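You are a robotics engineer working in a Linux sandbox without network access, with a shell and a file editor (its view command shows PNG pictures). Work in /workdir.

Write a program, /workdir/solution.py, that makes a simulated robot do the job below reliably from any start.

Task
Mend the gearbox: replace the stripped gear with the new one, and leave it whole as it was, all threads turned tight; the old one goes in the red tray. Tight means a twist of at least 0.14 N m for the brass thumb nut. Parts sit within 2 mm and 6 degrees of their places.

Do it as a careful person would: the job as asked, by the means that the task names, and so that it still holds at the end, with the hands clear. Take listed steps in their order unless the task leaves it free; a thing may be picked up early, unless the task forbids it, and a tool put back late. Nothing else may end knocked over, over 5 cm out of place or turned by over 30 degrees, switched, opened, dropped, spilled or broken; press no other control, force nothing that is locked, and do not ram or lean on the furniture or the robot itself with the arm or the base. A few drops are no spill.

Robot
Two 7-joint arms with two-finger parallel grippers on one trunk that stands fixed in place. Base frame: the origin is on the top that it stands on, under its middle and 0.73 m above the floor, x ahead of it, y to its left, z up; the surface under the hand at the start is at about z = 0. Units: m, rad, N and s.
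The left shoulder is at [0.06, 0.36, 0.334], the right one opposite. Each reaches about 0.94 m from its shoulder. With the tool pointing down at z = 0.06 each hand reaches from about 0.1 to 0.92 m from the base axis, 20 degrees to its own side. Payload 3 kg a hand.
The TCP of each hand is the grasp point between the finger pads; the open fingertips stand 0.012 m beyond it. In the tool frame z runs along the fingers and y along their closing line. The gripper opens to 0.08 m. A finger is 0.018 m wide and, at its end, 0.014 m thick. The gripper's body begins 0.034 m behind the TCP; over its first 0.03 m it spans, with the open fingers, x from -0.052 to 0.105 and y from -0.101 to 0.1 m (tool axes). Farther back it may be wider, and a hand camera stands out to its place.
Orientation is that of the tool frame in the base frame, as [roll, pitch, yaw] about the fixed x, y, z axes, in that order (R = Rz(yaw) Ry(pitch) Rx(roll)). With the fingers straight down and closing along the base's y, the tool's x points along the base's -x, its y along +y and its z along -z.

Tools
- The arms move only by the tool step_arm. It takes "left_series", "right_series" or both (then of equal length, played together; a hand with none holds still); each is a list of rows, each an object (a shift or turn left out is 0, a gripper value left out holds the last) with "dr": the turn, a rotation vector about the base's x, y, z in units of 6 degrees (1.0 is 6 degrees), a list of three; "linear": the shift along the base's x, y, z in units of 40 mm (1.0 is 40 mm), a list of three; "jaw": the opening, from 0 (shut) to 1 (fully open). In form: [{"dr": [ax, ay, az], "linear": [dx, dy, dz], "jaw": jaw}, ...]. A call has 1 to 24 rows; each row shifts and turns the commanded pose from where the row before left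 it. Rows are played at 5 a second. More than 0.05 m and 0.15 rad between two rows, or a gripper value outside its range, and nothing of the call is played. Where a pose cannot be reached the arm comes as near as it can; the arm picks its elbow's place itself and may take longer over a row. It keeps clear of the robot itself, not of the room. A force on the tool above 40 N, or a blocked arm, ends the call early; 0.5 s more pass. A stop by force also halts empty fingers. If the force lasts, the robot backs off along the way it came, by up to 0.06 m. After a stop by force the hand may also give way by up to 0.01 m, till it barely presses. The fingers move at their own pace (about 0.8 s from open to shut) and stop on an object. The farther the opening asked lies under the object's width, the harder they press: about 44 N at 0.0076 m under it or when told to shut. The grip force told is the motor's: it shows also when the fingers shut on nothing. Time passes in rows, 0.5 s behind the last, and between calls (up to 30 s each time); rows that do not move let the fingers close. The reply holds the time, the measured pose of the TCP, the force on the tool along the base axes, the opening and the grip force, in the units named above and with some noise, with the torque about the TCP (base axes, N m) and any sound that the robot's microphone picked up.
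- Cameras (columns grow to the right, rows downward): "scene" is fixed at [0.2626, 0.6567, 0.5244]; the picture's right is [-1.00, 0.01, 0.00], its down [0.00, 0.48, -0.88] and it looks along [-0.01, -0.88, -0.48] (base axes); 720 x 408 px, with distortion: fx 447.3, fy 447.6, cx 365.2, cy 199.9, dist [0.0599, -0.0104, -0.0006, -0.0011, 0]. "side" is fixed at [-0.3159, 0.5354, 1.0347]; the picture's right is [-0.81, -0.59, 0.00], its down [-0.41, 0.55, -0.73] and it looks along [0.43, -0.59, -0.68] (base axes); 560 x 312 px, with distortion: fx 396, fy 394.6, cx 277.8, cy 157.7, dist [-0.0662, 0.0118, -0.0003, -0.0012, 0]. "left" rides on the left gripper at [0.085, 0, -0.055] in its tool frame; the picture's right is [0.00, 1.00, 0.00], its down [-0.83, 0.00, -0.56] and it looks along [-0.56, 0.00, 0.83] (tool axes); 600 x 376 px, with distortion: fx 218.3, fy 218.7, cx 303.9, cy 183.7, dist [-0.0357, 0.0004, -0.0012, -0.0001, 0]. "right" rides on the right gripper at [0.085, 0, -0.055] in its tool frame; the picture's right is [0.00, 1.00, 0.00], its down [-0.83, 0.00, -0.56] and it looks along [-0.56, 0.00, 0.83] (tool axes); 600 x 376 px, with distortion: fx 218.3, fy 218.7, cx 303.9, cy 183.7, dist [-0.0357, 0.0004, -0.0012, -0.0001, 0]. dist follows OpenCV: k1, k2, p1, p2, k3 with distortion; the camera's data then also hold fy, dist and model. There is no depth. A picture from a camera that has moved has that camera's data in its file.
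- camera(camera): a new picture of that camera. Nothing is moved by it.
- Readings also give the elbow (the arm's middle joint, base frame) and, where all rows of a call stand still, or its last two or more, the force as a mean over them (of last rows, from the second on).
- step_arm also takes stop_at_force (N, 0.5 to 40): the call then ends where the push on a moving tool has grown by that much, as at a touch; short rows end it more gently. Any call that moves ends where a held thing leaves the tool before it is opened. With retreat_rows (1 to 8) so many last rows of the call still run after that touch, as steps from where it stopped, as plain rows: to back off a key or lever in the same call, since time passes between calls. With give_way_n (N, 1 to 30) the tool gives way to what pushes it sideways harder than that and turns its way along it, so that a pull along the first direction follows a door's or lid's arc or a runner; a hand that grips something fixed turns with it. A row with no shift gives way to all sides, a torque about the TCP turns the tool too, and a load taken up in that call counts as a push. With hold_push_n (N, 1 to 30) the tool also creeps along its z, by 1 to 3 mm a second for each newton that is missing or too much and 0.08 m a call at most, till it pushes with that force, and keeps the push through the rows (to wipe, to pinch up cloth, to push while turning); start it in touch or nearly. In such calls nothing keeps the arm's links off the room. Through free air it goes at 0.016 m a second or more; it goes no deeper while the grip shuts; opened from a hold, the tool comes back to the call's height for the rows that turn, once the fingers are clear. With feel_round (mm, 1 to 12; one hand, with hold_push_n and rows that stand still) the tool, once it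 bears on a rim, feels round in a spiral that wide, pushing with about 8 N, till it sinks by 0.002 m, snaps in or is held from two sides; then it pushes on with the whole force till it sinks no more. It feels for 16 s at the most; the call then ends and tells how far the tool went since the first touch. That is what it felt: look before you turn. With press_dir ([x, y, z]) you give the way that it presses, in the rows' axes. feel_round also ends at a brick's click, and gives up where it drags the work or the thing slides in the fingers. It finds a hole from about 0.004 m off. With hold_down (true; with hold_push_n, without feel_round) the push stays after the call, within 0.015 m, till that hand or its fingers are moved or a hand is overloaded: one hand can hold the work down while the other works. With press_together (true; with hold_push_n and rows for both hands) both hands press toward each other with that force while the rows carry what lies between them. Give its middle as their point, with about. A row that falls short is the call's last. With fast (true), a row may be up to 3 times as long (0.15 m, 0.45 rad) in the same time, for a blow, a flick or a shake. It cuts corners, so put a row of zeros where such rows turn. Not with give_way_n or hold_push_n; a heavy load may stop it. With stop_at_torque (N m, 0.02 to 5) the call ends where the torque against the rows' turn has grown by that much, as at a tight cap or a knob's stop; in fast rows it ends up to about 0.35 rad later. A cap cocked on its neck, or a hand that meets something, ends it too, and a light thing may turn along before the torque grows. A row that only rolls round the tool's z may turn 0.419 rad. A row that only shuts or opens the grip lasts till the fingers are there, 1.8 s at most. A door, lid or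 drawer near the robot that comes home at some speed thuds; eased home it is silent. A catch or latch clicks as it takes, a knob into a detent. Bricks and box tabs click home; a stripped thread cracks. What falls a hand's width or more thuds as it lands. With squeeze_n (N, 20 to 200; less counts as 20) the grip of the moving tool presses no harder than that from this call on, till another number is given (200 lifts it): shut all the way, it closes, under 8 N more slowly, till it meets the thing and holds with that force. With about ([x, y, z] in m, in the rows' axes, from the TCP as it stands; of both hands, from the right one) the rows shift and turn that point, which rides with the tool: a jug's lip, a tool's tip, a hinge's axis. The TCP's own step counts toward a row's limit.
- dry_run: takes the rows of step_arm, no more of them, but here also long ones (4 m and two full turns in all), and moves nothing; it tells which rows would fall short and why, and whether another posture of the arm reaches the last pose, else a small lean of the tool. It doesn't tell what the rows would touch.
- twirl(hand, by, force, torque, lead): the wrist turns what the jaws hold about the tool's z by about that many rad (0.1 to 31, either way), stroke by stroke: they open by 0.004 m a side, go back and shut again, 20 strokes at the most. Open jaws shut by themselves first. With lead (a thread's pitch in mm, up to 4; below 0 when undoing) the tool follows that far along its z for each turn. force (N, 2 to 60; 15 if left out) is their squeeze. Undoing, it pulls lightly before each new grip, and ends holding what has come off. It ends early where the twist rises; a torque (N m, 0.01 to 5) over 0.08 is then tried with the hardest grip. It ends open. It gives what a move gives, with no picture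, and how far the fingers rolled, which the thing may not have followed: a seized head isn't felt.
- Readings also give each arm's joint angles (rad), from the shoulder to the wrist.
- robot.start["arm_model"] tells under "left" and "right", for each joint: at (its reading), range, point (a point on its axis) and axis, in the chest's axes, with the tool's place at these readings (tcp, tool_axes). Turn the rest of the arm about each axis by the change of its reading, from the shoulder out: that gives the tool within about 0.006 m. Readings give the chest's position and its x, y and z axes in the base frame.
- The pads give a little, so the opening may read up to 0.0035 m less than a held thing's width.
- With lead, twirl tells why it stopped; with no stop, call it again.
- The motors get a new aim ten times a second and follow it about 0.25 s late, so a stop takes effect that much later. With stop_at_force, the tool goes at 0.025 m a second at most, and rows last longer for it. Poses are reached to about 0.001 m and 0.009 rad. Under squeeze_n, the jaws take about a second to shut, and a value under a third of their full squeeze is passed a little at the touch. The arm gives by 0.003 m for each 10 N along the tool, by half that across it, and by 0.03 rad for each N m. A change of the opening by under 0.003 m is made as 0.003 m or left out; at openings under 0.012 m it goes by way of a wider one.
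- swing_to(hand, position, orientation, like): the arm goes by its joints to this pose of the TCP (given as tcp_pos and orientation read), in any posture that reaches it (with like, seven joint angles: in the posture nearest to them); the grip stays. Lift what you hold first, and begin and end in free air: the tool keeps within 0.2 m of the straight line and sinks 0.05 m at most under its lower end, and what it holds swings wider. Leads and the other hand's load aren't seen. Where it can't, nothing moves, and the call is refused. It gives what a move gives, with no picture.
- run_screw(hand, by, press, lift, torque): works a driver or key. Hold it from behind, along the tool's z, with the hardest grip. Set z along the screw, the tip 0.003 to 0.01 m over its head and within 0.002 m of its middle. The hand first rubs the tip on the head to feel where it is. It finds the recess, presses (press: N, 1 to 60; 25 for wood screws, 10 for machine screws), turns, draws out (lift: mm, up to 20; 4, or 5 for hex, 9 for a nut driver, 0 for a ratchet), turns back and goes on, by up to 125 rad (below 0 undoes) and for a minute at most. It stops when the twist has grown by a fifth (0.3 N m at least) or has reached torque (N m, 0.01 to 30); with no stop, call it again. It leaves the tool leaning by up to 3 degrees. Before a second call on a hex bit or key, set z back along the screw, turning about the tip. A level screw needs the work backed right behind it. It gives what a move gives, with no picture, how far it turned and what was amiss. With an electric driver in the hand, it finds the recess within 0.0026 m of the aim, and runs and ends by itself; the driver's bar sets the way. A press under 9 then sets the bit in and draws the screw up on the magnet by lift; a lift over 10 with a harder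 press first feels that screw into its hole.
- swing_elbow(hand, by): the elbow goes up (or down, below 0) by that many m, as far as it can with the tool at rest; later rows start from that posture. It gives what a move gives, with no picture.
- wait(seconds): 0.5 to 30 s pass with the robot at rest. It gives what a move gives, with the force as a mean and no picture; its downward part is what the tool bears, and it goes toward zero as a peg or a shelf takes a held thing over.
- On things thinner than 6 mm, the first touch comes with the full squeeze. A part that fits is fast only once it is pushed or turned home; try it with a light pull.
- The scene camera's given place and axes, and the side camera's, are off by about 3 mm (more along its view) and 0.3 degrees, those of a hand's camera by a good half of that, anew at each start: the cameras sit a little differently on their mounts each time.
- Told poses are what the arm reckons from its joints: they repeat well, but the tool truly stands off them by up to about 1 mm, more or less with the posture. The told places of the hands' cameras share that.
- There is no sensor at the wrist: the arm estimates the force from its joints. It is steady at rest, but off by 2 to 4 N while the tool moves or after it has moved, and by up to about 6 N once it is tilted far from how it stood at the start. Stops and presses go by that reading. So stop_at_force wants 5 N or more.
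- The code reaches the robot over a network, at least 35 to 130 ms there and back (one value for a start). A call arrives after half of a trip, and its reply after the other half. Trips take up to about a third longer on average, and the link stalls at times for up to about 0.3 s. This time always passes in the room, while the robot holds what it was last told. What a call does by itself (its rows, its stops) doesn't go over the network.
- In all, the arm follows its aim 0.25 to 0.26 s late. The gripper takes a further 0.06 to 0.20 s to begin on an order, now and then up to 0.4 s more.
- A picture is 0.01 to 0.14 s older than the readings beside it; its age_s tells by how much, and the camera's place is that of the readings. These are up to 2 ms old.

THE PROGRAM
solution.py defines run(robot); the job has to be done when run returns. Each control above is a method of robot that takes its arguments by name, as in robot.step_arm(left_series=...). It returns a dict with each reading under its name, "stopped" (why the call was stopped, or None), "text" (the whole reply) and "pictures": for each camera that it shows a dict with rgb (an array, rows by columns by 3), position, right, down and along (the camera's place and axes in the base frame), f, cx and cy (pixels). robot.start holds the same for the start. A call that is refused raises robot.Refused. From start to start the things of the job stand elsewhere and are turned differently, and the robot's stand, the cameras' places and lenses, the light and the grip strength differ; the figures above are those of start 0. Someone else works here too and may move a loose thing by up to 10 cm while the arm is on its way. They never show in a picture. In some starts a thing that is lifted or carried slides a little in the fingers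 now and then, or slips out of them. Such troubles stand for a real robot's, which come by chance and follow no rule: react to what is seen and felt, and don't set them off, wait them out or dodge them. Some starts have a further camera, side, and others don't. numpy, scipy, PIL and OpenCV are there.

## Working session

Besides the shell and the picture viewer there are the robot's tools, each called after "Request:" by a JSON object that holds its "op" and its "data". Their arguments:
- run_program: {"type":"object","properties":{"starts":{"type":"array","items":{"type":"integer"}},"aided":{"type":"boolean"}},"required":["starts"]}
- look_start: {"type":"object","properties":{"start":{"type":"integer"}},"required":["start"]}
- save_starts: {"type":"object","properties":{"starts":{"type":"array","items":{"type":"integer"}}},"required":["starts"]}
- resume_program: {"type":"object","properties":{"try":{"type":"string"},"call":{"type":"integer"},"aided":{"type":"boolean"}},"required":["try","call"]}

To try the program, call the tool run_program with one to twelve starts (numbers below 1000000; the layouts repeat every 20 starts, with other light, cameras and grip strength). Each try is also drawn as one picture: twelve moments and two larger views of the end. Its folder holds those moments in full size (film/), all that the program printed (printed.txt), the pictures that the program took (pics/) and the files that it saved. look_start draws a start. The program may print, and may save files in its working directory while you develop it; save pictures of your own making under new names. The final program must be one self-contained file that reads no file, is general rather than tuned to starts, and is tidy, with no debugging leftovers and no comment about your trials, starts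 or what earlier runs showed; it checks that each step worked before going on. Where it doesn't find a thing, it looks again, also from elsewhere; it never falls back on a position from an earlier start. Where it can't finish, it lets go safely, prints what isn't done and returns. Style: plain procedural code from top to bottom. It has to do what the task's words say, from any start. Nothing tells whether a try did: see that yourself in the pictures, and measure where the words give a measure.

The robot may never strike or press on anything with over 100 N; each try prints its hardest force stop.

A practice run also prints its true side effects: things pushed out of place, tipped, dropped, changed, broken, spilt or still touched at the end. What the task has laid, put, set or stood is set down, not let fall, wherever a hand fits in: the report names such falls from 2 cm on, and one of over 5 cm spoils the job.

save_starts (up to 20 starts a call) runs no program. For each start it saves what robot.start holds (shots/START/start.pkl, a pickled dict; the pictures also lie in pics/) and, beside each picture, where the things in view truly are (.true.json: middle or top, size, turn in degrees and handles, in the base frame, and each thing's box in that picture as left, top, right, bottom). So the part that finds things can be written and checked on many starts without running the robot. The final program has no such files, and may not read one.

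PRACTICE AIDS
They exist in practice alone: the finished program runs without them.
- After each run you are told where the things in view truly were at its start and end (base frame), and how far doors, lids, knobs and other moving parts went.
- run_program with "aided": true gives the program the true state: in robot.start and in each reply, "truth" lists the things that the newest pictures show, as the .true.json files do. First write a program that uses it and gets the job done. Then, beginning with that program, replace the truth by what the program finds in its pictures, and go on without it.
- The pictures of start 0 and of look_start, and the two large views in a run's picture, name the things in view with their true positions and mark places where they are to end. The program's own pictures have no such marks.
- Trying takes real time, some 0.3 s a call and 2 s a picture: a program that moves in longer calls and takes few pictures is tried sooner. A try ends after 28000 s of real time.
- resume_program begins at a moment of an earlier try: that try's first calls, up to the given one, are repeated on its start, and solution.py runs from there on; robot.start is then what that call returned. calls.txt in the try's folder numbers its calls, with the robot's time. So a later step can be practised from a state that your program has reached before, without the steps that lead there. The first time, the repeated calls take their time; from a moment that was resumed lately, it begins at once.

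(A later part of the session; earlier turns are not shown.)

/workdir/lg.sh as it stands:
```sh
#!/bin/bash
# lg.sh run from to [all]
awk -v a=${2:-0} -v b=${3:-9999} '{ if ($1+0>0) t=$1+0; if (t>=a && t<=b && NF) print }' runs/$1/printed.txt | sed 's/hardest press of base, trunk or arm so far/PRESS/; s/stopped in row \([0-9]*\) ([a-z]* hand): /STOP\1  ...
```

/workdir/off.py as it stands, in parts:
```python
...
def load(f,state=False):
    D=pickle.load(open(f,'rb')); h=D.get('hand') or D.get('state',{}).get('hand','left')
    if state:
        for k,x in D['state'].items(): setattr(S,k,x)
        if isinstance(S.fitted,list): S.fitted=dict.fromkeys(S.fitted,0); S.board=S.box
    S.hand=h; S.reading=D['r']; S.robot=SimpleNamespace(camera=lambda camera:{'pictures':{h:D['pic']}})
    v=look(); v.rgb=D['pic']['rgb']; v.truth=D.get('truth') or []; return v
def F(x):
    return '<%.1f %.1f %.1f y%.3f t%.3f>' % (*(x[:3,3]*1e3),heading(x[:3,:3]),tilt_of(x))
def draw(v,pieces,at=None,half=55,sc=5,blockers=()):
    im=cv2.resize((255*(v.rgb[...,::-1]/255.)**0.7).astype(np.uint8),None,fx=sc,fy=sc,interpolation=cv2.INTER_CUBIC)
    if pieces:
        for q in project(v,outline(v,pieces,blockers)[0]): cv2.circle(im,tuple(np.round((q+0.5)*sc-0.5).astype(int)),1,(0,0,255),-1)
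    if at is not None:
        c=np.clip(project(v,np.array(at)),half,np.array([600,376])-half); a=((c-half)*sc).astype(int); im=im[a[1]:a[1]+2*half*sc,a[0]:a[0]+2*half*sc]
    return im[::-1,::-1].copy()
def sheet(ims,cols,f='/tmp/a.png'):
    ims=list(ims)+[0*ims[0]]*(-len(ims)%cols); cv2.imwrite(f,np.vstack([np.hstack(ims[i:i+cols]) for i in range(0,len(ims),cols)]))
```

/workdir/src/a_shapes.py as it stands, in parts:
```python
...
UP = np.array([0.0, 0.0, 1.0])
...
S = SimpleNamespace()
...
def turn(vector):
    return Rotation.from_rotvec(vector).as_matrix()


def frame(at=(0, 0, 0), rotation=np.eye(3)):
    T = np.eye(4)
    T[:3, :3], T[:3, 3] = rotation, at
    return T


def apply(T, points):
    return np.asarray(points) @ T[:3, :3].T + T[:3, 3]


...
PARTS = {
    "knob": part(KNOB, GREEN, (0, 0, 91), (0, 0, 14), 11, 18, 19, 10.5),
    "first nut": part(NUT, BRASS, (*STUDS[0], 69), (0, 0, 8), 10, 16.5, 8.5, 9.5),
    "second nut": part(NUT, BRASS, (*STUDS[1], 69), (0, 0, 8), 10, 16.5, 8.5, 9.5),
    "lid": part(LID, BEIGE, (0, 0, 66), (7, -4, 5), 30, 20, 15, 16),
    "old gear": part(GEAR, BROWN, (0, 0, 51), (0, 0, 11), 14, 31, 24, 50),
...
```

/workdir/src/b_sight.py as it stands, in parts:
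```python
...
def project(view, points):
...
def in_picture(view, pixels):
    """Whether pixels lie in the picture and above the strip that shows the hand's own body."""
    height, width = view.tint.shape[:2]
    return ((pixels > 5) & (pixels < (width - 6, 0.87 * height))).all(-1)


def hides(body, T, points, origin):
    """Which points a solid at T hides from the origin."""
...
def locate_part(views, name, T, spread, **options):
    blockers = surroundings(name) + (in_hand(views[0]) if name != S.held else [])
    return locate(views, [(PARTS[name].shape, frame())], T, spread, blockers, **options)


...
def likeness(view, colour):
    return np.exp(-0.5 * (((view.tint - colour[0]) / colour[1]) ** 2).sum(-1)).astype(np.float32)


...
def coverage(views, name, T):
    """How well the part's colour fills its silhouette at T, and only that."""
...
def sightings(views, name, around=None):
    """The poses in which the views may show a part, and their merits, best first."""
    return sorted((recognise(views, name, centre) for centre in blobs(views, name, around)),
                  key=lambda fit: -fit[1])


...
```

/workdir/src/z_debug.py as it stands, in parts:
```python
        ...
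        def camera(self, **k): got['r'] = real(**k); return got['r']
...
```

Request:
{"op": "run_program", "data": {"starts": [0,6,13], "aided": true}}

```text
start 0: the program ran to its end; ended at 386 s after 631 calls; force stops 0; side effects: none; picture: runs/017_start0/film.png
truly, at the start (base frame, m): gear middle [0.239, -0.315, 0.025], turned 171.0 degrees; gearbox lid middle [0.263, -0.114, 0.076], turned -90.0 degrees; brass thumb nut middle [0.309, -0.091, 0.076], turned -90.0 degrees; brass thumb nut middle [0.217, -0.143, 0.076], turned -90.0 degrees; swing knob middle [0.253, -0.103, 0.104], turned -90.0 degrees; scrap top [0.263, 0.152, 0.013], turned -90.0 degrees; gearbox leaflet middle [0.476, -0.083, 0.133], turned -90.0 degrees; yellow t-shirt middle [0.479, -0.503, 0.035], its own corners (two of the hem, then the upper outer ends) [[0.56, -0.507, 0.002], [0.484, -0.526, 0.001], [0.463, -0.405, 0.001], [0.54, -0.576, 0.003]], the middle of its top edge [0.388, -0.45, 0.002], 17% lying open; motor on its stand middle [0.26, -0.049, 0.061], turned -90.0 degrees
truly, at the end (base frame, m): gear middle [0.239, -0.315, 0.025], turned 171.0 degrees; gearbox lid middle [0.274, -0.283, 0.02], turned -146.0 degrees; brass thumb nut middle [0.338, -0.222, 0.016], turned 102.0 degrees; brass thumb nut middle [0.248, -0.208, 0.016], turned -150.0 degrees; swing knob middle [0.293, -0.373, 0.022], turned -164.0 degrees; stripped gear middle [0.267, 0.151, 0.029], turned -155.0 degrees; scrap top [0.263, 0.152, 0.013], turned -90.0 degrees
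lse 
 347.2 .. in_reach <59.8 284.0 29.1 y0.060 t0.300v> left -> False 
 347.2 .. in_reach <62.7 284.2 29.1 y0.060 t0.300v> left -> False 
 347.2 .. in_reach <59.4 285.9 28.6 y2.343 t0.550v> left -> False 
 347.2 .. in_reach <63.2 282.3 28.6 y-0.740 t0.550v> left -> False 
 347.2 .. in_reach <61.2 284.1 31.4 y0.354 t0.000v> right -> False 
 347.2 .. in_reach <61.2 284.1 31.4 y-1.929 t0.000v> right -> False 
 347.2 .. in_reach <60.3 286.5 28.6 y1.943 t0.550v> left -> False 
Setback: there is no way to reach the place.
Not done: put the new gear in; put the lid on; tighten the first nut; tighten the second nut; press the knob on.
 347.2  ===== <lambda>
 347.2  ===== w
 347.2  rest

start 6: the program ran to its end; ended at 505 s after 762 calls; force stops 0; side effects: none; picture: runs/017_start6/film.png
truly, at the start (base frame, m): gear middle [0.298, -0.208, 0.025], turned -139.0 degrees; gearbox lid middle [0.263, 0.036, 0.076], turned -90.0 degrees; brass thumb nut middle [0.309, 0.059, 0.076], turned -90.0 degrees; brass thumb nut middle [0.217, 0.007, 0.076], turned -90.0 degrees; swing knob middle [0.253, 0.047, 0.104], turned -90.0 degrees; scrap top [0.263, 0.302, 0.013], turned -90.0 degrees; blue shorts middle [0.502, 0.433, 0.033], its own corners (two of the hem, then the upper outer ends) [[0.554, 0.424, 0.001], [0.549, 0.541, 0.001], [0.441, 0.555, 0.003], [0.414, 0.406, 0.003]], the middle of its top edge [0.486, 0.511, 0.001], 18% lying open; gearbox leaflet middle [0.517, 0.083, 0.133], turned -93.0 degrees; red tray middle [0.263, 0.302, 0.02], turned -90.0 degrees; motor on its stand middle [0.26, 0.101, 0.061], turned -90.0 degrees; yellow t-shirt middle [0.479, -0.353, 0.035], its own corners (two of the hem, then the upper outer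 ends) [[0.56, -0.358, 0.002], [0.484, -0.376, 0.001], [0.463, -0.255, 0.001], [0.54, -0.426, 0.003]], the middle of its top edge [0.387, -0.3, 0.002], 17% lying open; repair board middle [0.263, 0.042, 0.005], turned -90.0 degrees
truly, at the end (base frame, m): gear middle [0.292, -0.179, 0.025], turned -57.0 degrees; gearbox lid middle [0.245, -0.112, 0.02], turned -78.0 degrees; brass thumb nut middle [0.231, -0.207, 0.016], turned -21.0 degrees; brass thumb nut middle [0.278, -0.269, 0.016], turned -18.0 degrees; swing knob middle [0.338, -0.118, 0.022], turned -35.0 degrees; stripped gear middle [0.263, 0.307, 0.029], turned 22.0 degrees; scrap top [0.263, 0.302, 0.013], turned -90.0 degrees
ed in row 2 (right hand): the arm was blocked (forearm on something outside); the com
 500.6 .     play 8 <290.1 -178.4 240.9 y0.876 t0.008v> lag 0.0 F [-0.7, -0.7, -0.7] M -0.28 w 38.4 0.0 the right forearm leant on something, up to 47 N hardest press of base, trunk or arm so far: 46 N stopped in row 3 (right hand): the arm was blocked; the commanded pose is now the measured
 502.6 .     play 7 <290.5 -177.8 310.0 y-0.000 t0.005v> lag -0.0 F [-0.3, -0.4, -2.6] M -0.19 w 38.4 0.0 hardest press of base, trunk or arm so far: 46 N
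 505.1 .     play 9 <500.0 -360.8 560.0 y-0.002 t0.003v> lag -0.0 F [-0.6, 0.8, -0.5] M -0.24 w 38.4 0.0 hardest press of base, trunk or arm so far: 46 N

start 13: the program ran to its end; ended at 699 s after 772 calls; force stops 0; side effects: none; picture: runs/017_start13/film.png
truly, at the start (base frame, m): gear middle [0.233, -0.178, 0.025], turned -141.0 degrees; gearbox lid middle [0.263, -0.064, 0.076], turned -90.0 degrees; brass thumb nut middle [0.309, -0.041, 0.076], turned -90.0 degrees; brass thumb nut middle [0.217, -0.093, 0.076], turned -90.0 degrees; swing knob middle [0.253, -0.053, 0.104], turned -90.0 degrees; scrap top [0.263, 0.202, 0.013], turned -90.0 degrees; gearbox leaflet middle [0.483, -0.122, 0.133], turned -92.0 degrees; yellow t-shirt middle [0.479, -0.453, 0.035], its own corners (two of the hem, then the upper outer ends) [[0.56, -0.458, 0.002], [0.484, -0.476, 0.001], [0.463, -0.355, 0.001], [0.54, -0.526, 0.003]], the middle of its top edge [0.387, -0.4, 0.002], 17% lying open; blue shorts middle [0.502, 0.333, 0.033], its own corners (two of the hem, then the upper outer ends) [[0.554, 0.324, 0.001], [0.549, 0.441, 0.001], [0.441, 0.455, 0.003], [0.414, 0.306, 0.003]], the middle of its top edge [0.486, 0.411, 0.001], 18% lying open; motor on its stand middle [0.26, 0.001, 0.061], turned -90.0 degrees; red tray middle [0.263, 0.202, 0.02], turned -90.0 degrees
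truly, at the end (base frame, m): gear middle [0.247, -0.217, 0.025], turned 167.0 degrees; gearbox lid middle [0.222, -0.285, 0.02], turned -178.0 degrees; brass thumb nut middle [0.293, -0.307, 0.016], turned -34.0 degrees; brass thumb nut middle [0.338, -0.262, 0.016], turned 117.0 degrees; swing knob middle [0.323, -0.203, 0.022], turned -41.0 degrees; stripped gear middle [0.264, 0.198, 0.029], turned 25.0 degrees; scrap top [0.263, 0.202, 0.013], turned -90.0 degrees
.019 t0.000v> left -> True 
 690.9 .. look 98 <268.2 11.5 164.3 y-1.009 t0.007v> w 80.1 
 690.9 .. in_reach <267.3 11.9 165.0 y0.581 t0.000v> left -> True 
 692.6 .. look 99 <267.1 11.2 164.4 y0.594 t0.005v> w 80.1 
 692.6 .. blobs (#98 #99) lid [267.3, 11.9, 32.6] -> ([264.0, -48.0, 32.0]) 
 692.6 ..   recognise lid [264.0, -48.0, 32.0] -> (<261.1 -45.1 23.7 y0.324 t0.080> 1.157)
 692.6 . inspect -> True 
 692.6  pick lid left
Setback: there is no way to reach the place.
 692.6  pick lid left
Setback: there is no way to reach the place.
Not done: put the lid on; tighten the first nut; tighten the second nut; press the knob on.
 692.6  ===== <lambda>
 692.6  ===== w
 692.6  rest
```

```bash
cd /workdir; F='in_reach|STOP[0-9]+ force|recognise|blobs|choose_spot|stand <|see_tray -> True'; ./lg.sh 017_start0 255 348 | grep -v -E "$F" | head -48; grep -c straighten runs/017_start0/printed.txt; grep straighten runs/017_start0/printed.txt | head -3 | cut -c1-170; grep -h Setback runs/017_start0/printed.txt | uniq -c
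```

```text
 255.5 .. straighten [1.815, 0.382, -0.52, 2.295, 0.367, 0.541, 1.573] -> [1.257, 0.157, 0.012, 2.295, 0.002, 0.691, 1.829] None
 264.8 . look 16 <248.7 -207.1 98.0 y1.939 t0.002v> w 20.6 held second nut <248.6 -206.9 81.2 y0.329 t0.003> nut[249, -207, 87] y-150.0 t0
 264.8 .. fit <248.6 -206.9 81.2 y0.329 t0.003> -> (<249.3 -207.9 81.1 y0.329 t0.014> 0.617) 
 264.8 . held_squarely #16 -> True 
 264.8 .. fit <337.8 -222.2 9.3 y-1.985 t0.000> -> (<337.7 -222.0 9.2 y-1.985 t0.000> 0.6479) 
 264.8 . still_there first nut #16 -> True 
 271.1 .. look 17 <248.7 -206.7 60.7 y1.931 t0.000v> w 37.7 nut[248, -208, 16] y-150.0 t0
 271.1 ... fit <247.6 -207.3 9.4 y0.326 t0.000> -> (<248.0 -207.1 9.3 y0.327 t0.000> 0.6761) 
 271.1 .. still_there second nut #17 -> True 
 271.1 ===== lay_aside lid
 271.1 take_off lid left
 274.8 . straighten [0.716, 0.665, 0.529, 1.998, -0.56, 0.623, -2.735] -> [1.105, 0.347, 0.15, 2.032, -0.07, 0.768, -3.054] None
 281.2 . look 18 <252.7 -102.3 137.6 y-1.049 t0.001v> w 37.7 lid[263, -114, 77] y-90.0 t0
 281.2 . fit <252.8 -102.1 0.4 y-0.000 t0.000> -> (<253.0 -102.0 0.4 y-0.001 t0.000> 0.6816) 
 287.6 set_down
 291.2 . look 19 <278.1 -267.7 99.5 y-2.022 t0.003v> w 23.0 held lid <277.9 -268.1 79.6 y-0.974 t0.003> lid[274, -283, 90] y-146.0 t0
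 291.2 .. fit <277.9 -268.1 79.6 y-0.974 t0.003> -> (<277.6 -267.5 79.8 y-0.975 t0.005> 0.8212) 
 291.2 . held_squarely #19 -> True 
 291.2 .. fit <337.7 -222.0 9.2 y-1.985 t0.000> -> (<338.1 -221.9 9.2 y-1.982 t0.000> 0.5362) 
 291.2 . still_there first nut #19 -> True 
 291.2 .. fit <248.0 -207.1 9.3 y0.327 t0.000> -> (<247.4 -207.0 9.3 y0.326 t0.000> 0.7042) 
 291.2 . still_there second nut #19 -> True 
 297.7 .. look 20 <277.9 -267.2 64.4 y-2.022 t0.003v> w 37.9 gear[239, -315, 25] y171.0 t0 lid[274, -283, 20] y-146.0 t0
 297.7 ... fit <277.7 -267.9 9.4 y-0.975 t0.000> -> (<277.8 -267.4 9.5 y-0.973 t0.000> 0.8572) 
 297.7 .. still_there lid #20 -> True 
 297.7 ===== discard old gear
 297.7 rest
 304.6 calibrate
 311.5 . look 21 <252.9 -102.5 150.8 y-2.369 t0.003v> w 79.9 
 313.0 . look 22 <253.5 -101.8 151.0 y2.412 t0.004v> w 79.9 
 314.5 . look 23 <253.6 -102.1 150.7 y0.908 t0.002v> w 79.9 
 316.0 . look 24 <253.0 -102.7 150.5 y-0.596 t0.002v> w 79.9 
 316.0 . fit <253.0 -102.0 0.4 y-0.001 t0.000> -> (<253.5 -103.6 0.2 y-0.002 t0.000> 0.8108) [0.1, 1.8, -2.4, 1.9, 0.5, 0.4]
 317.9 take_off old gear right
 321.3 . straighten [0.342, -0.375, 0.717, 2.95, 0.49, 0.534, 1.18] -> [0.89, -0.414, 0.049, 2.955, 0.028, 0.599, 1.496] None
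 326.3 . look 25 <253.1 -104.4 133.3 y2.091 t0.003v> w 38.4 old[253, -102, 67] y-90.0 t0
 326.3 . fit <253.5 -103.6 0.2 y-0.002 t0.000> -> (<253.9 -103.4 0.2 y-0.003 t0.000> 0.7366) 
 334.2 look 26 <253.6 -103.8 141.0 y2.090 t0.003v> w 12.5 held old gear <253.5 -103.6 109.8 y-0.004 t0.000> old[253, -102, 125] y-80.0 t0
 334.2 . fit <253.5 -103.6 109.8 y-0.004 t0.000> -> (<253.1 -102.9 109.8 y-0.004 t0.011> 0.5632) 
 334.2 held_squarely #26 -> True 
 336.9 straighten [1.34, -0.297, -0.508, 2.962, -0.33, 0.463, -0.941] -> [0.922, -0.471, 0.0, 2.944, 0.003, 0.663, -1.173] None
 340.0 look 27 <265.9 149.8 164.1 y0.775 t0.005v> w 12.5 held old gear <266.0 150.0 132.9 y-1.319 t0.004> old[267, 151, 148] y-155.0 t0
 340.0 see_tray (#27) -> True 
 347.2 . look 28 <265.5 149.3 79.8 y0.777 t0.005v> w 38.4 old[267, 151, 29] y-155.0 t0
 347.2 .. fit <266.4 149.5 13.0 y-1.321 t0.000> -> (<267.7 150.2 13.1 y-1.321 t0.000> 0.6514) 
 347.2 . still_there old gear #28 -> True 
 347.2 ===== put_on new gear
 347.2 pick new gear left
10
  14.7 . straighten [0.539, 0.208, 0.625, 2.386, -0.223, 0.599, -1.429] -> [1.066, 0.101, 0.112, 2.382, -0.024, 0.66, -1.562] None
  34.8 .. straighten [0.674, 0.998, 0.822, 1.534, -0.831, 0.986, 1.244] -> [0.616, 0.869, 0.92, 1.539, -0.744, 1.114, 1.208] None
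  35.8 .. straighten [0.616, 0.869, 0.92, 1.539, -0.744, 1.114, 1.208] -> [0.607, 0.827, 0.941, 1.527, -0.709, 1.155, 1.189] None
      6 Setback: there is no way to reach the place.
```

```bash
cd /workdir && for r in 017_start6 017_start13; do echo $r; ./lg.sh $r 0 999 | grep -E 'Setback|=====|leant|heard|slip' | cut -c1-150 | uniq -c | head -42; done
```

```text
017_start6
      1  0.0 ===== w
      1  3.0 ===== get_bearings new gear
      1  38.6 ===== lay_aside knob
      1  52.9 . play 1 <252.4 46.7 115.4 y-1.048 t0.003v> lag 0.3 F [1.7, 3.3, -0.2] M -0.33 w 19.0 43.9 heard: pop
      1  65.1 ===== lay_aside first nut
      1  168.4 ===== lay_aside second nut
      1  280.6 ===== lay_aside lid
      1  300.6 ===== discard old gear
      1  345.8 ===== put_on new gear
      1  430.7 . play 15 <301.7 -178.1 165.1 y0.971 t0.005v> lag 0.0 F [1.0, 0.0, -0.4] M -0.02 w 12.5 43.9 the right forearm leant on something, up to 28 N S
      1  431.5 . play 1 <301.2 -178.2 165.2 y0.976 t0.007v> lag 0.0 F [0.6, -0.6, -0.7] M -0.04 w 12.5 43.8 the right forearm leant on something, up to 28 N S
      6 Setback: there is no way to reach the place.
      1  450.1 ===== <lambda>
      1  450.1 ===== w
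      1  495.3 . play 13 <291.4 -178.2 214.2 y1.257 t0.004v> lag 0.0 F [-0.1, -1.1, -0.3] M -0.13 w 38.4 0.1 the right forearm leant on something, up to 17 N 
      1  496.3 . play 10 <290.8 -178.4 218.3 y1.184 t0.004v> lag 0.0 F [0.3, -0.5, -1.4] M -0.21 w 38.4 0.1 the right forearm leant on something, up to 24 N S
      1  497.3 . play 9 <290.5 -178.2 223.1 y1.117 t0.004v> lag 0.0 F [-0.7, 0.9, -1.0] M -0.1 w 38.4 0.1 the right forearm leant on something, up to 28 N STO
      1 Setback: the hand did not get where it was sent.
      1  498.3 . play 9 <290.4 -178.2 226.1 y1.074 t0.004v> lag 0.0 F [-0.9, 0.8, -0.7] M -0.03 w 38.4 0.1 the right forearm leant on something, up to 26 N ST
      1  500.6 . play 8 <290.1 -178.4 240.9 y0.876 t0.008v> lag 0.0 F [-0.7, -0.7, -0.7] M -0.28 w 38.4 0.0 the right forearm leant on something, up to 47 N P
017_start13
      1  0.0 ===== w
      1  2.5 ===== get_bearings new gear
      1  26.4 ===== lay_aside knob
      1  37.3 . play 1 <253.5 -53.4 113.2 y-1.046 t0.001v> lag -0.1 F [-0.3, -2.0, -0.1] M -0.07 w 19.2 42.1 heard: pop
      1  49.3 ===== lay_aside first nut
      1  150.3 ===== lay_aside second nut
      1  242.2 ===== lay_aside lid
      1  264.0 ===== discard old gear
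      1  315.9 ===== put_on new gear
      1  396.2 ===== put_on lid
      1 Setback: the lid is not where it was seen.
      3 Setback: the lid was not found.
      2 Setback: there is no way to reach the place.
      1  692.6 ===== <lambda>
      1  692.6 ===== w
```

```bash
cd /workdir && F='in_reach|STOP[0-9]+ force|choose_spot|stand <|see_tray -> True|straighten'; for r in 0 6 13; do ./lg.sh 017_start$r 13 40 | grep -v -E "$F" | sed -n '/search/,/=====/p' | cut -c1-170 | head -22; echo; done; ./lg.sh 017_start13 316 420 | grep -v -E "$F|recognise" | cut -c1-170 | head -52
```

```text
 17.5 search new gear (#1 #2)
 20.0 . blobs (#1 #2) new gear None -> ([236.0, -316.0, 8.0] [244.0, -288.0, 64.0] [80.0, -276.0, 16.0] [80.0, 256.0, 32.0] [120.0, -304.0, 24.0]) 
 20.0 . recognise new gear [236.0, -316.0, 8.0] -> (<238.9 -315.1 7.0 y0.015 t0.013> 1.723)
 20.0 . recognise new gear [244.0, -288.0, 64.0] -> (<245.5 -298.8 46.2 y-0.001 t0.206> 0.8769)
 20.0 . recognise new gear [80.0, -276.0, 16.0] -> (<72.7 -275.2 8.1 y-0.008 t0.043> 0.7687)
 20.0 . recognise new gear [80.0, 256.0, 32.0] -> (<77.3 258.5 23.3 y0.027 t0.199> 0.9467)
 20.0 . recognise new gear [120.0, -304.0, 24.0] -> (<116.1 -308.0 12.5 y-0.006 t0.063> 0.5859)
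 20.0 . inspect new gear [238.8, -315.1, 18.0] (#1 #2)
 33.5 .. look 7 <237.9 -314.5 84.9 y-0.500 t0.000v> w 79.9 gear[239, -315, 25] y171.0 t0
 39.4 .. look 8 <237.9 -314.5 84.8 y-2.100 t0.004v> w 79.9 gear[239, -315, 25] y171.0 t0
 39.4 .. blobs (#7 #8) new gear [238.8, -315.1, 18.0] -> ([236.0, -312.0, 16.0] [224.0, -264.0, 112.0] [264.0, -272.0, 88.0]) 
 39.4 .. recognise new gear [236.0, -312.0, 16.0] -> (<237.4 -314.4 8.4 y-0.071 t0.106> 1.095)
 39.4 .. recognise new gear [224.0, -264.0, 112.0] -> (<223.9 -265.5 101.2 y0.028 t0.061> 0.8575)
 39.4 .. recognise new gear [264.0, -272.0, 88.0] -> (<265.0 -272.0 78.2 y-0.013 t0.059> 0.5517)
 39.4 . inspect -> False cpu 1.7
 39.4 . inspect new gear [79.5, 258.3, 34.1] (#1 #2)

 21.6 search new gear (#1 #2)
 23.9 . blobs (#1 #2) new gear None -> ([296.0, -208.0, 16.0] [304.0, 48.0, 32.0] [316.0, 164.0, 8.0] [300.0, 212.0, 32.0] [412.0, -108.0, 32.0]) 
 23.9 . recognise new gear [296.0, -208.0, 16.0] -> (<297.0 -209.4 7.5 y-0.040 t0.020> 1.696)
 23.9 . recognise new gear [304.0, 48.0, 32.0] -> (<321.8 49.6 31.7 y3.122 t1.601> 0.8493)
 23.9 . recognise new gear [316.0, 164.0, 8.0] -> (<323.4 164.1 7.9 y-3.138 t1.595> 1.104)
 23.9 . recognise new gear [300.0, 212.0, 32.0] -> (<300.0 212.0 21.0 y0.000 t0.000> 0.3756)
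 23.9 . recognise new gear [412.0, -108.0, 32.0] -> (<434.1 -113.2 33.2 y-3.044 t1.804> 0.7853)
 23.9 . inspect new gear [297.0, -209.2, 18.5] (#1 #2)
 35.8 .. look 7 <296.9 -209.9 84.6 y-1.163 t0.002v> w 79.9 gear[298, -208, 25] y-139.0 t0
 38.6 .. look 8 <297.1 -209.1 84.5 y0.442 t0.002v> w 79.9 gear[298, -208, 25] y-139.0 t0
 38.6 .. blobs (#7 #8) new gear [297.0, -209.2, 18.5] -> ([296.0, -204.0, 16.0] [252.0, -228.0, 80.0] [248.0, -200.0, 120.0]) 
 38.6 .. recognise new gear [296.0, -204.0, 16.0] -> (<297.0 -208.9 9.0 y-0.084 t0.168> 1.253)
 38.6 .. recognise new gear [252.0, -228.0, 80.0] -> (<249.0 -230.2 69.3 y-0.033 t0.086> 0.4138)
 38.6 .. recognise new gear [248.0, -200.0, 120.0] -> (<247.5 -200.9 131.0 y3.133 t0.034v> 0.6381)
 38.6 . inspect -> True cpu 1.8
 38.6 ===== lay_aside knob

 15.0 search new gear (#1 #2)
 17.3 . blobs (#1 #2) new gear None -> ([232.0, -176.0, 24.0] [368.0, -244.0, 112.0] [132.0, -312.0, 32.0] [396.0, -92.0, 8.0] [368.0, -216.0, 112.0]) 
 17.3 . recognise new gear [232.0, -176.0, 24.0] -> (<232.4 -177.9 4.8 y0.005 t0.013> 1.668)
 17.3 . recognise new gear [368.0, -244.0, 112.0] -> (<361.1 -245.7 110.8 y-0.031 t1.390> 0.7593)
 17.3 . recognise new gear [132.0, -312.0, 32.0] -> (<127.0 -312.6 23.6 y-0.000 t0.159> 0.6338)
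 17.3 . recognise new gear [396.0, -92.0, 8.0] -> (<386.2 -93.3 6.4 y-0.011 t1.376> 0.7179)
 17.3 . recognise new gear [368.0, -216.0, 112.0] -> (<361.0 -216.4 115.1 y-0.028 t1.398> 0.7908)
 17.3 . inspect new gear [232.3, -178.1, 15.8] (#1 #2)
 23.2 .. look 7 <232.0 -178.7 84.8 y2.234 t0.004v> w 80.1 gear[233, -178, 25] y-141.0 t0
 26.4 .. look 8 <232.6 -177.8 125.5 y-1.248 t0.006v> w 80.1 
 26.4 .. blobs (#7 #8) new gear [232.3, -178.1, 15.8] -> ([232.0, -176.0, 16.0] [280.0, -180.0, 120.0]) 
 26.4 .. recognise new gear [232.0, -176.0, 16.0] -> (<233.2 -176.2 9.2 y0.026 t0.031> 1.779)
 26.4 .. recognise new gear [280.0, -180.0, 120.0] -> (<288.1 -187.3 120.1 y2.411 t1.505> 0.8785)
 26.4 . inspect -> True cpu 1.1
 26.4 ===== lay_aside knob

 334.9 . look 29 <235.9 -179.1 95.7 y-0.447 t0.749v> w 38.1 gear[233, -178, 25] y-141.0 t0
 334.9 .. fit <232.7 -177.6 8.9 y0.022 t0.000> -> (<233.3 -177.1 8.8 y0.022 t0.000> 0.8798) 
 334.9 . still_there new gear #29 -> True 
 338.9 . look 30 <236.7 -178.5 36.5 y-0.447 t0.747v> w 38.1 gear[233, -178, 25] y-141.0 t0
 338.9 .. fit <233.3 -177.1 8.8 y0.022 t0.000> -> (<233.4 -177.1 8.8 y0.025 t0.000> 0.5261) 
 338.9 . still_there new gear #30 -> True 
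 341.3 look 31 <236.7 -178.6 56.5 y-0.448 t0.749v> w 12.3 held new gear <233.5 -177.1 29.0 y0.025 t0.000> gear[233, -177, 45] y-140.0 t0
 341.3 . fit <233.5 -177.1 29.0 y0.025 t0.000> -> (<233.4 -176.7 29.3 y0.025 t0.012> 0.6796) 
 341.3 held_squarely #31 -> False 
 341.3 set_down
 346.6 . look 32 <264.3 -174.8 105.4 y-1.416 t0.738v> w 12.3 held new gear <264.0 -171.3 78.1 y-0.942 t0.002> gear[264, -172, 94] y165.0 t1
 346.6 .. fit <264.0 -171.3 78.1 y-0.942 t0.002> -> (<263.5 -171.0 78.5 y-0.942 t0.002> 0.7246) 
 346.6 . held_squarely #32 -> False 
 353.1 .. look 33 <263.6 -175.7 71.9 y-1.415 t0.738v> w 38.5 gear[263, -173, 25] y165.0 t0
 353.1 ... fit <263.1 -172.4 8.6 y-0.941 t0.000> -> (<263.1 -172.8 8.6 y-0.948 t0.000> 0.5793) 
 353.1 .. still_there new gear #33 -> True 
 353.1 pick new gear left
 353.1 . choose_grasp new gear left -> (left <263.1 -172.8 39.6 y2.691 t0.000v>) 
 360.8 . look 34 <263.2 -171.7 99.5 y2.690 t0.005v> w 38.5 gear[263, -173, 25] y165.0 t0
 360.8 .. fit <263.1 -172.8 8.6 y-0.948 t0.000> -> (<262.6 -172.4 8.6 y-0.949 t0.000> 0.6728) 
 360.8 . still_there new gear #34 -> True 
 364.0 . look 35 <263.0 -172.1 39.0 y2.690 t0.005v> w 38.5 gear[263, -173, 25] y165.0 t0 knob[323, -203, 22] y-41.0 t0
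 364.0 .. fit <262.6 -172.4 8.6 y-0.949 t0.000> -> (<262.6 -172.2 8.7 y-0.949 t0.000> 0.6271) 
 364.0 . still_there new gear #35 -> True 
 366.4 look 36 <262.4 -171.6 59.5 y2.690 t0.005v> w 12.9 held new gear <262.0 -171.6 29.1 y-0.949 t0.000> gear[263, -172, 46] y166.0 t0
 366.4 . fit <262.0 -171.6 29.1 y-0.949 t0.000> -> (<262.4 -171.8 29.1 y-0.949 t0.000> 0.6004) 
 366.4 held_squarely #36 -> True 
 366.4 thread_on new gear
 372.8 . look 37 <253.1 -52.0 143.3 y-1.058 t0.003v> w 12.9 held new gear <253.3 -52.3 112.9 y1.587 t0.003> gear[253, -52, 129] y-49.0 t0
 372.8 . fit <253.3 -52.5 -0.4 y-0.007 t0.000> -> (<252.0 -52.0 -0.4 y-0.004 t0.000> 0.7619) 
 372.8 .. fit <253.3 -52.3 112.9 y1.587 t0.003> -> (<252.7 -51.1 112.9 y1.587 t0.004> 0.5615) 
 372.8 . held_squarely #37 -> True 
 372.8 . sink <251.9 -51.7 81.0 y-1.051 t0.000v> 0.05
 393.3 . sink -> -0.0003001 
 396.2 check_seated new gear
 396.2 . look 38 <252.0 -52.2 116.4 y-1.049 t0.010v> w 38.5 gear[252, -53, 67] y-40.0 t0
 396.2 . fit <252.0 -52.0 50.6 y-0.004 t0.000> -> (<252.0 -52.0 50.5 y-0.004 t0.001> 0.6982) 
 396.2 ===== put_on lid
 396.2 pick lid left
 396.2 . choose_grasp lid left -> (left <217.6 -248.4 28.5 y-2.503 t0.000v>) 
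 401.1 . look 39 <217.4 -247.6 88.4 y-2.500 t0.005v> w 38.5 
 401.1 .. fit <217.6 -248.4 8.5 y-1.554 t0.000> -> (<217.5 -249.2 8.5 y-1.576 t0.000> 0.1833) 
 401.1 . still_there lid #39 -> False 
Setback: the lid is not where it was seen.
 401.1 search lid
 402.5 . inspect lid [217.6, -248.4, 8.5]
 405.0 .. look 40 <218.1 -248.3 85.5 y-1.700 t0.004v> w 79.4 
 407.8 .. look 41 <218.4 -248.2 85.2 y-0.100 t0.001v> w 79.4 lid[222, -285, 20] y-178.0 t0
 407.8 .. blobs (#40 #41) lid [217.6, -248.4, 8.5] -> ([220.0, -284.0, 8.0]) 
 407.8 . inspect -> False 
 411.5 . look 42 <359.3 -39.7 299.4 y0.001 t0.445v> w 79.4 
 413.0 . look 43 <360.1 -139.5 299.8 y0.001 t0.445v> w 79.4 
```

```bash
cd /workdir && cat > /tmp/t.py <<'E'
exec(open('/workdir/off.py').read())
ims=[]
for run,ids,name in (('017_start0',(7,8),'new gear'),('017_start6',(7,8),'new gear'),('017_start13',(40,41),'lid'),('017_start13',(42,43),'lid')):
    V=[load(f'runs/{run}/v{i:03d}.pkl',state=True) for i in ids]
    tr=[t for v in V for t in v.truth if t['name'] in ('gear' if 'gear' in name else 'gearbox lid',)][0]
    c=np.array(tr['centre']); 
    if name=='lid':
        R=turn(np.radians(tr['yaw']+90)*UP); T0=frame(np.r_[c[:2],S.box[2,3]+0.009]-R@[0.010,-0.011,0],R)
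    else: T0=frame([*c[:2],S.box[2,3]+0.009])
    T,q=locate_part(V,name,T0,[0.003,0.003,0.0003,0,0,0.05])
    print(run,ids,F(T),'q %.2f'%q,'cov',[round(coverage([v],name,T),2) for v in V],'white',np.median(S.whites['left'],0))
    for T2,m in sightings(V,name,c): print('    ',F(T2),'%.2f'%m)
    for v in V:
        im=draw(v,[(PARTS[name].shape,T)],apply(T,PARTS[name].middle),half=60,sc=3); ims.append(im)
        w=SimpleNamespace(**vars(v)); w.rgb=np.repeat((255*likeness(v,PARTS[name].colour))[...,None],3,2); ims.append(draw(w,[],apply(T,PARTS[name].middle),half=60,sc=3))
sheet(ims,4)
E
python3 /tmp/t.py
```

```text
017_start0 (7, 8) <238.9 -314.3 9.3 y-0.002 t0.000> q 0.61 cov [np.float64(0.96), np.float64(0.92)] white [ 0.01 -0.06]
     <237.4 -314.4 8.4 y-0.071 t0.106> 1.10
     <223.9 -265.5 101.2 y0.028 t0.061> 0.86
     <265.0 -272.0 78.2 y-0.013 t0.059> 0.55
017_start6 (7, 8) <297.3 -207.9 9.2 y0.003 t0.000> q 0.69 cov [np.float64(0.96), np.float64(0.93)] white [ 0.05 -0.14]
     <297.0 -208.9 9.0 y-0.084 t0.168> 1.26
     <247.5 -200.9 131.0 y-2.335 t3.108> 0.64
     <249.0 -230.2 69.3 y-0.033 t0.086> 0.42
017_start13 (40, 41) <232.4 -273.6 8.7 y-1.541 t0.000> q 0.85 cov [np.float64(0.92), np.float64(0.95)] white [ 0.1  -0.11]
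     <211.9 -279.9 6.4 y0.013 t0.087> 0.87
017_start13 (42, 43) <232.6 -274.3 8.5 y-1.538 t0.000> q 0.82 cov [np.float64(0.54), np.float64(0.54)] white [ 0.1  -0.11]
     <182.8 -256.8 3.9 y1.505 t0.130> 0.63
```

View /tmp/a.png

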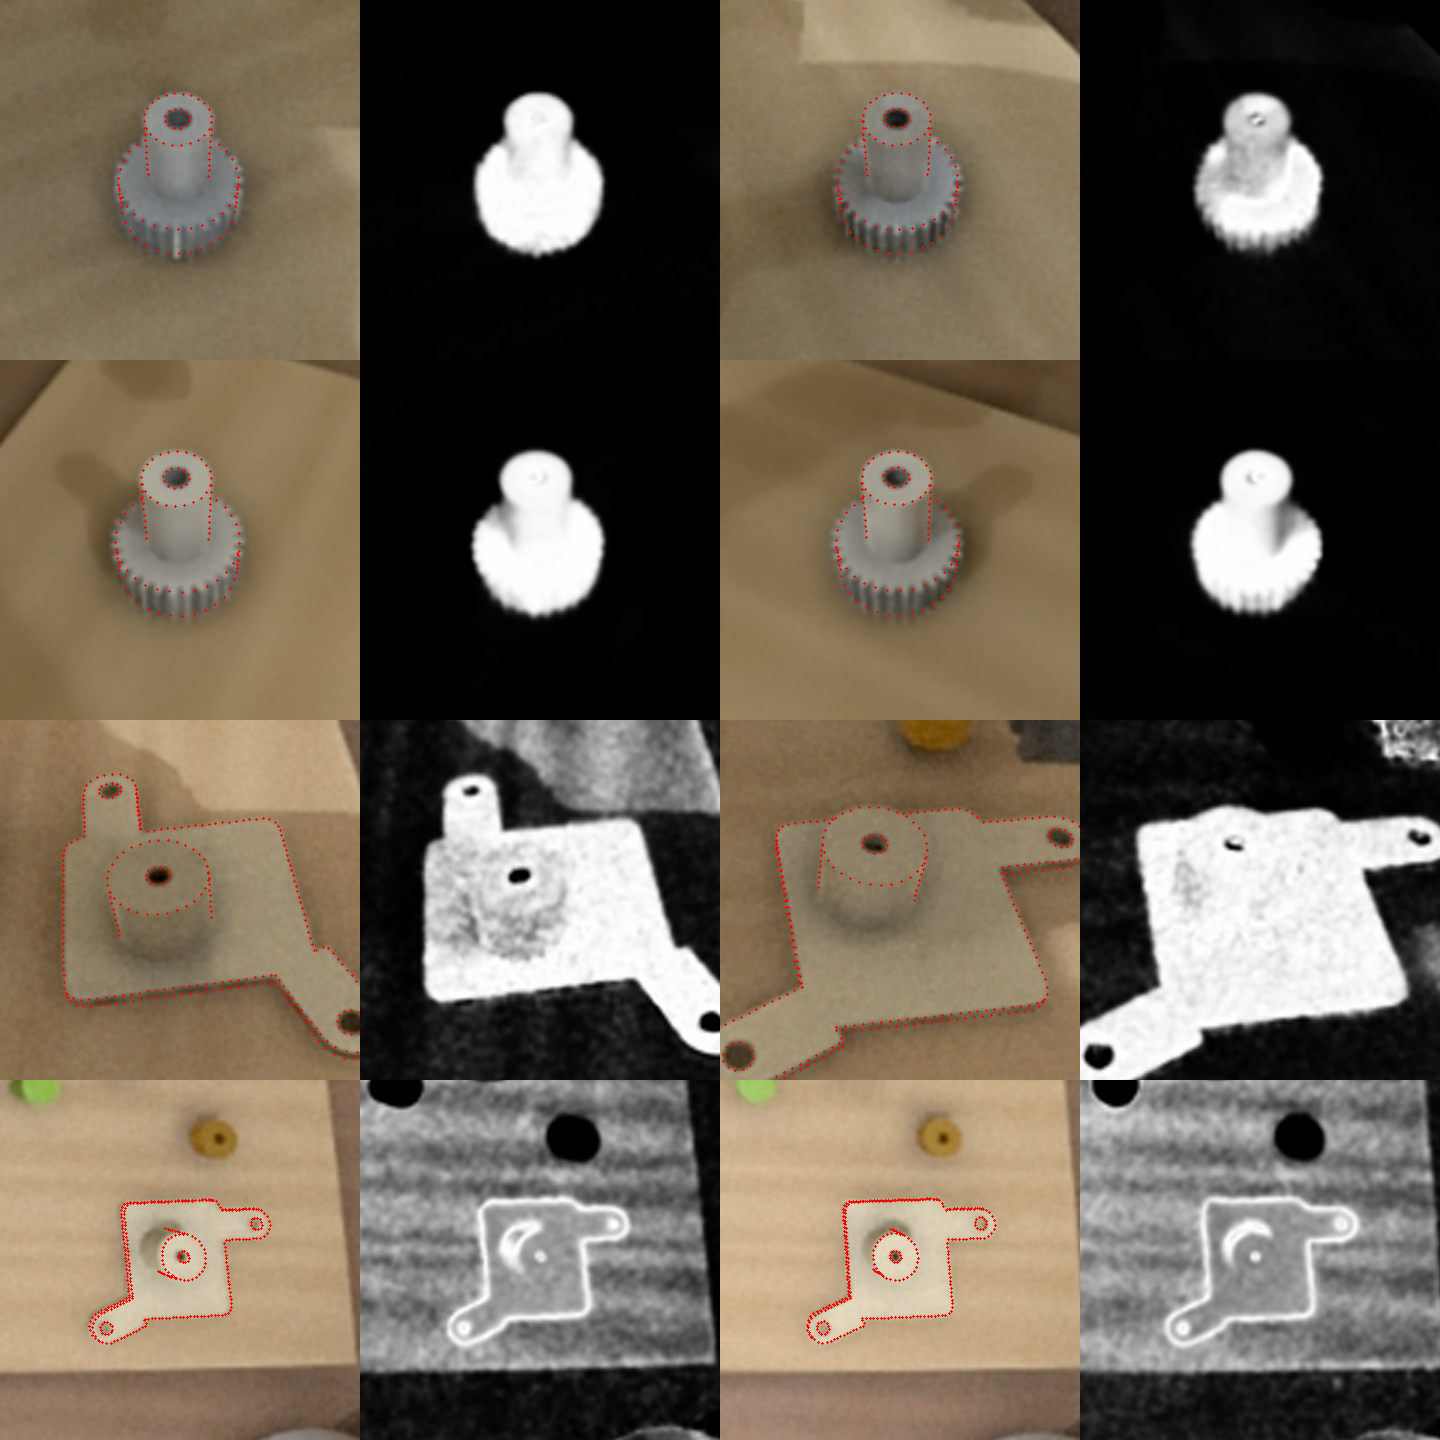

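```bash
cd /workdir && cat >> off.py <<'E'
TN={'lid':'gearbox lid','knob':'swing knob','new gear':'gear','old gear':'stripped gear','first nut':'brass thumb nut','second nut':'brass thumb nut'}
def true_poses(v,name):
    out=[]
    for t in v.truth:
        if t['name']==TN[name] and 'centre' in t:
            c=np.array(t['centre']); R=turn(np.radians((t.get('yaw') or 0)+90)*UP)
            off={'lid':[0.010,-0.011,0.0105],'knob':[0,0,0.0128],'new gear':[0,0,0.016],'old gear':[0,0,0.016]}.get(name,[0,0,0.007])
            out.append((frame(c-R@off,R),t.get('tilt') or 0))
    return out
def sil(v,name,T):
    mask=np.zeros(v.tint.shape[:2],np.uint8)
    for body in PARTS[name].shape: cv2.fillConvexPoly(mask, cv2.convexHull(np.clip(project(v, apply(T, body.corners)),-1000,2000).astype(np.int32)), 1)
    return mask
E
cat > /tmp/t.py <<'E'
exec(open('/workdir/off.py').read())
import collections
R=collections.defaultdict(list)
for f in sorted(glob.glob('runs/017*/v*.pkl')):
    v=load(f,state=True); far=v.tool[2,3]>0.25
    for name in ('lid','knob','new gear','old gear','first nut'):
        for T,tilt in true_poses(v,name):
            if tilt>5 or not in_picture(v,project(v,apply(T,PARTS[name].corners))).all(): continue
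            if name=='old gear' and T[2,3]>0.04 and T[2,3]<0.06: continue
            if any(hides(b,v.tool,apply(T,PARTS[name].middle)[None],v.camera[:3,3])[0] for b in v.fingers): continue
            k=sil(v,name,T); m=cv2.erode(k,np.ones((3,3),np.uint8))>0; ring_=(cv2.dilate(k,np.ones((15,15),np.uint8))>0)&~(cv2.dilate(k,np.ones((7,7),np.uint8))>0)
            if m.sum()<20: continue
            R[name,far].append((*np.median(v.tint[m],0),*(np.median(v.tint[ring_],0) if T[2,3]<0.012 else (np.nan,np.nan))))
for n,L in sorted(R.items()):
    A=np.array(L); P=np.nanpercentile(A,[3,50,97],axis=0).T; print(n,len(A),'rg',P[0],'bg',P[1],' ground rg',P[2],'bg',P[3])
E
python3 /tmp/t.py 2>&1 | grep -v -i warn
```

```text
  return fnb._ureduce(a,
('first nut', np.False_) 149 rg [0.11 0.28 0.35] bg [-1.15 -1.15 -0.76]  ground rg [0.07 0.13 0.19] bg [-0.35 -0.23 -0.13]
('first nut', np.True_) 76 rg [0.08 0.25 0.31] bg [-1.14 -0.93 -0.6 ]  ground rg [0.1  0.12 0.14] bg [-0.24 -0.21 -0.19]
('knob', np.False_) 76 rg [-0.42 -0.37 -0.25] bg [-1.15 -1.09 -0.81]  ground rg [0.06 0.12 0.18] bg [-0.35 -0.23 -0.14]
('knob', np.True_) 38 rg [-0.39 -0.36 -0.3 ] bg [-1.02 -0.79 -0.49]  ground rg [0.09 0.1  0.11] bg [-0.22 -0.21 -0.18]
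('lid', np.False_) 62 rg [-0.04  0.03  0.06] bg [-0.26 -0.2  -0.03]  ground rg [0.06 0.11 0.18] bg [-0.32 -0.21 -0.13]
('lid', np.True_) 38 rg [-0.02 -0.01  0.02] bg [-0.13 -0.08 -0.04]  ground rg [0.1  0.11 0.12] bg [-0.22 -0.21 -0.19]
('new gear', np.False_) 87 rg [-0.07 -0.02  0.01] bg [-0.02  0.03  0.12]  ground rg [0.07 0.14 0.2 ] bg [-0.33 -0.26 -0.16]
('new gear', np.True_) 38 rg [-0.07 -0.06 -0.01] bg [0.03 0.1  0.12]  ground rg [0.1  0.11 0.18] bg [-0.29 -0.21 -0.19]
('old gear', np.False_) 17 rg [0.25 0.55 0.7 ] bg [-0.42 -0.34 -0.27]  ground rg [nan nan nan] bg [nan nan nan]
('old gear', np.True_) 30 rg [0.13 0.53 0.67] bg [-0.35 -0.32  0.07]  ground rg [nan nan nan] bg [nan nan nan]
```

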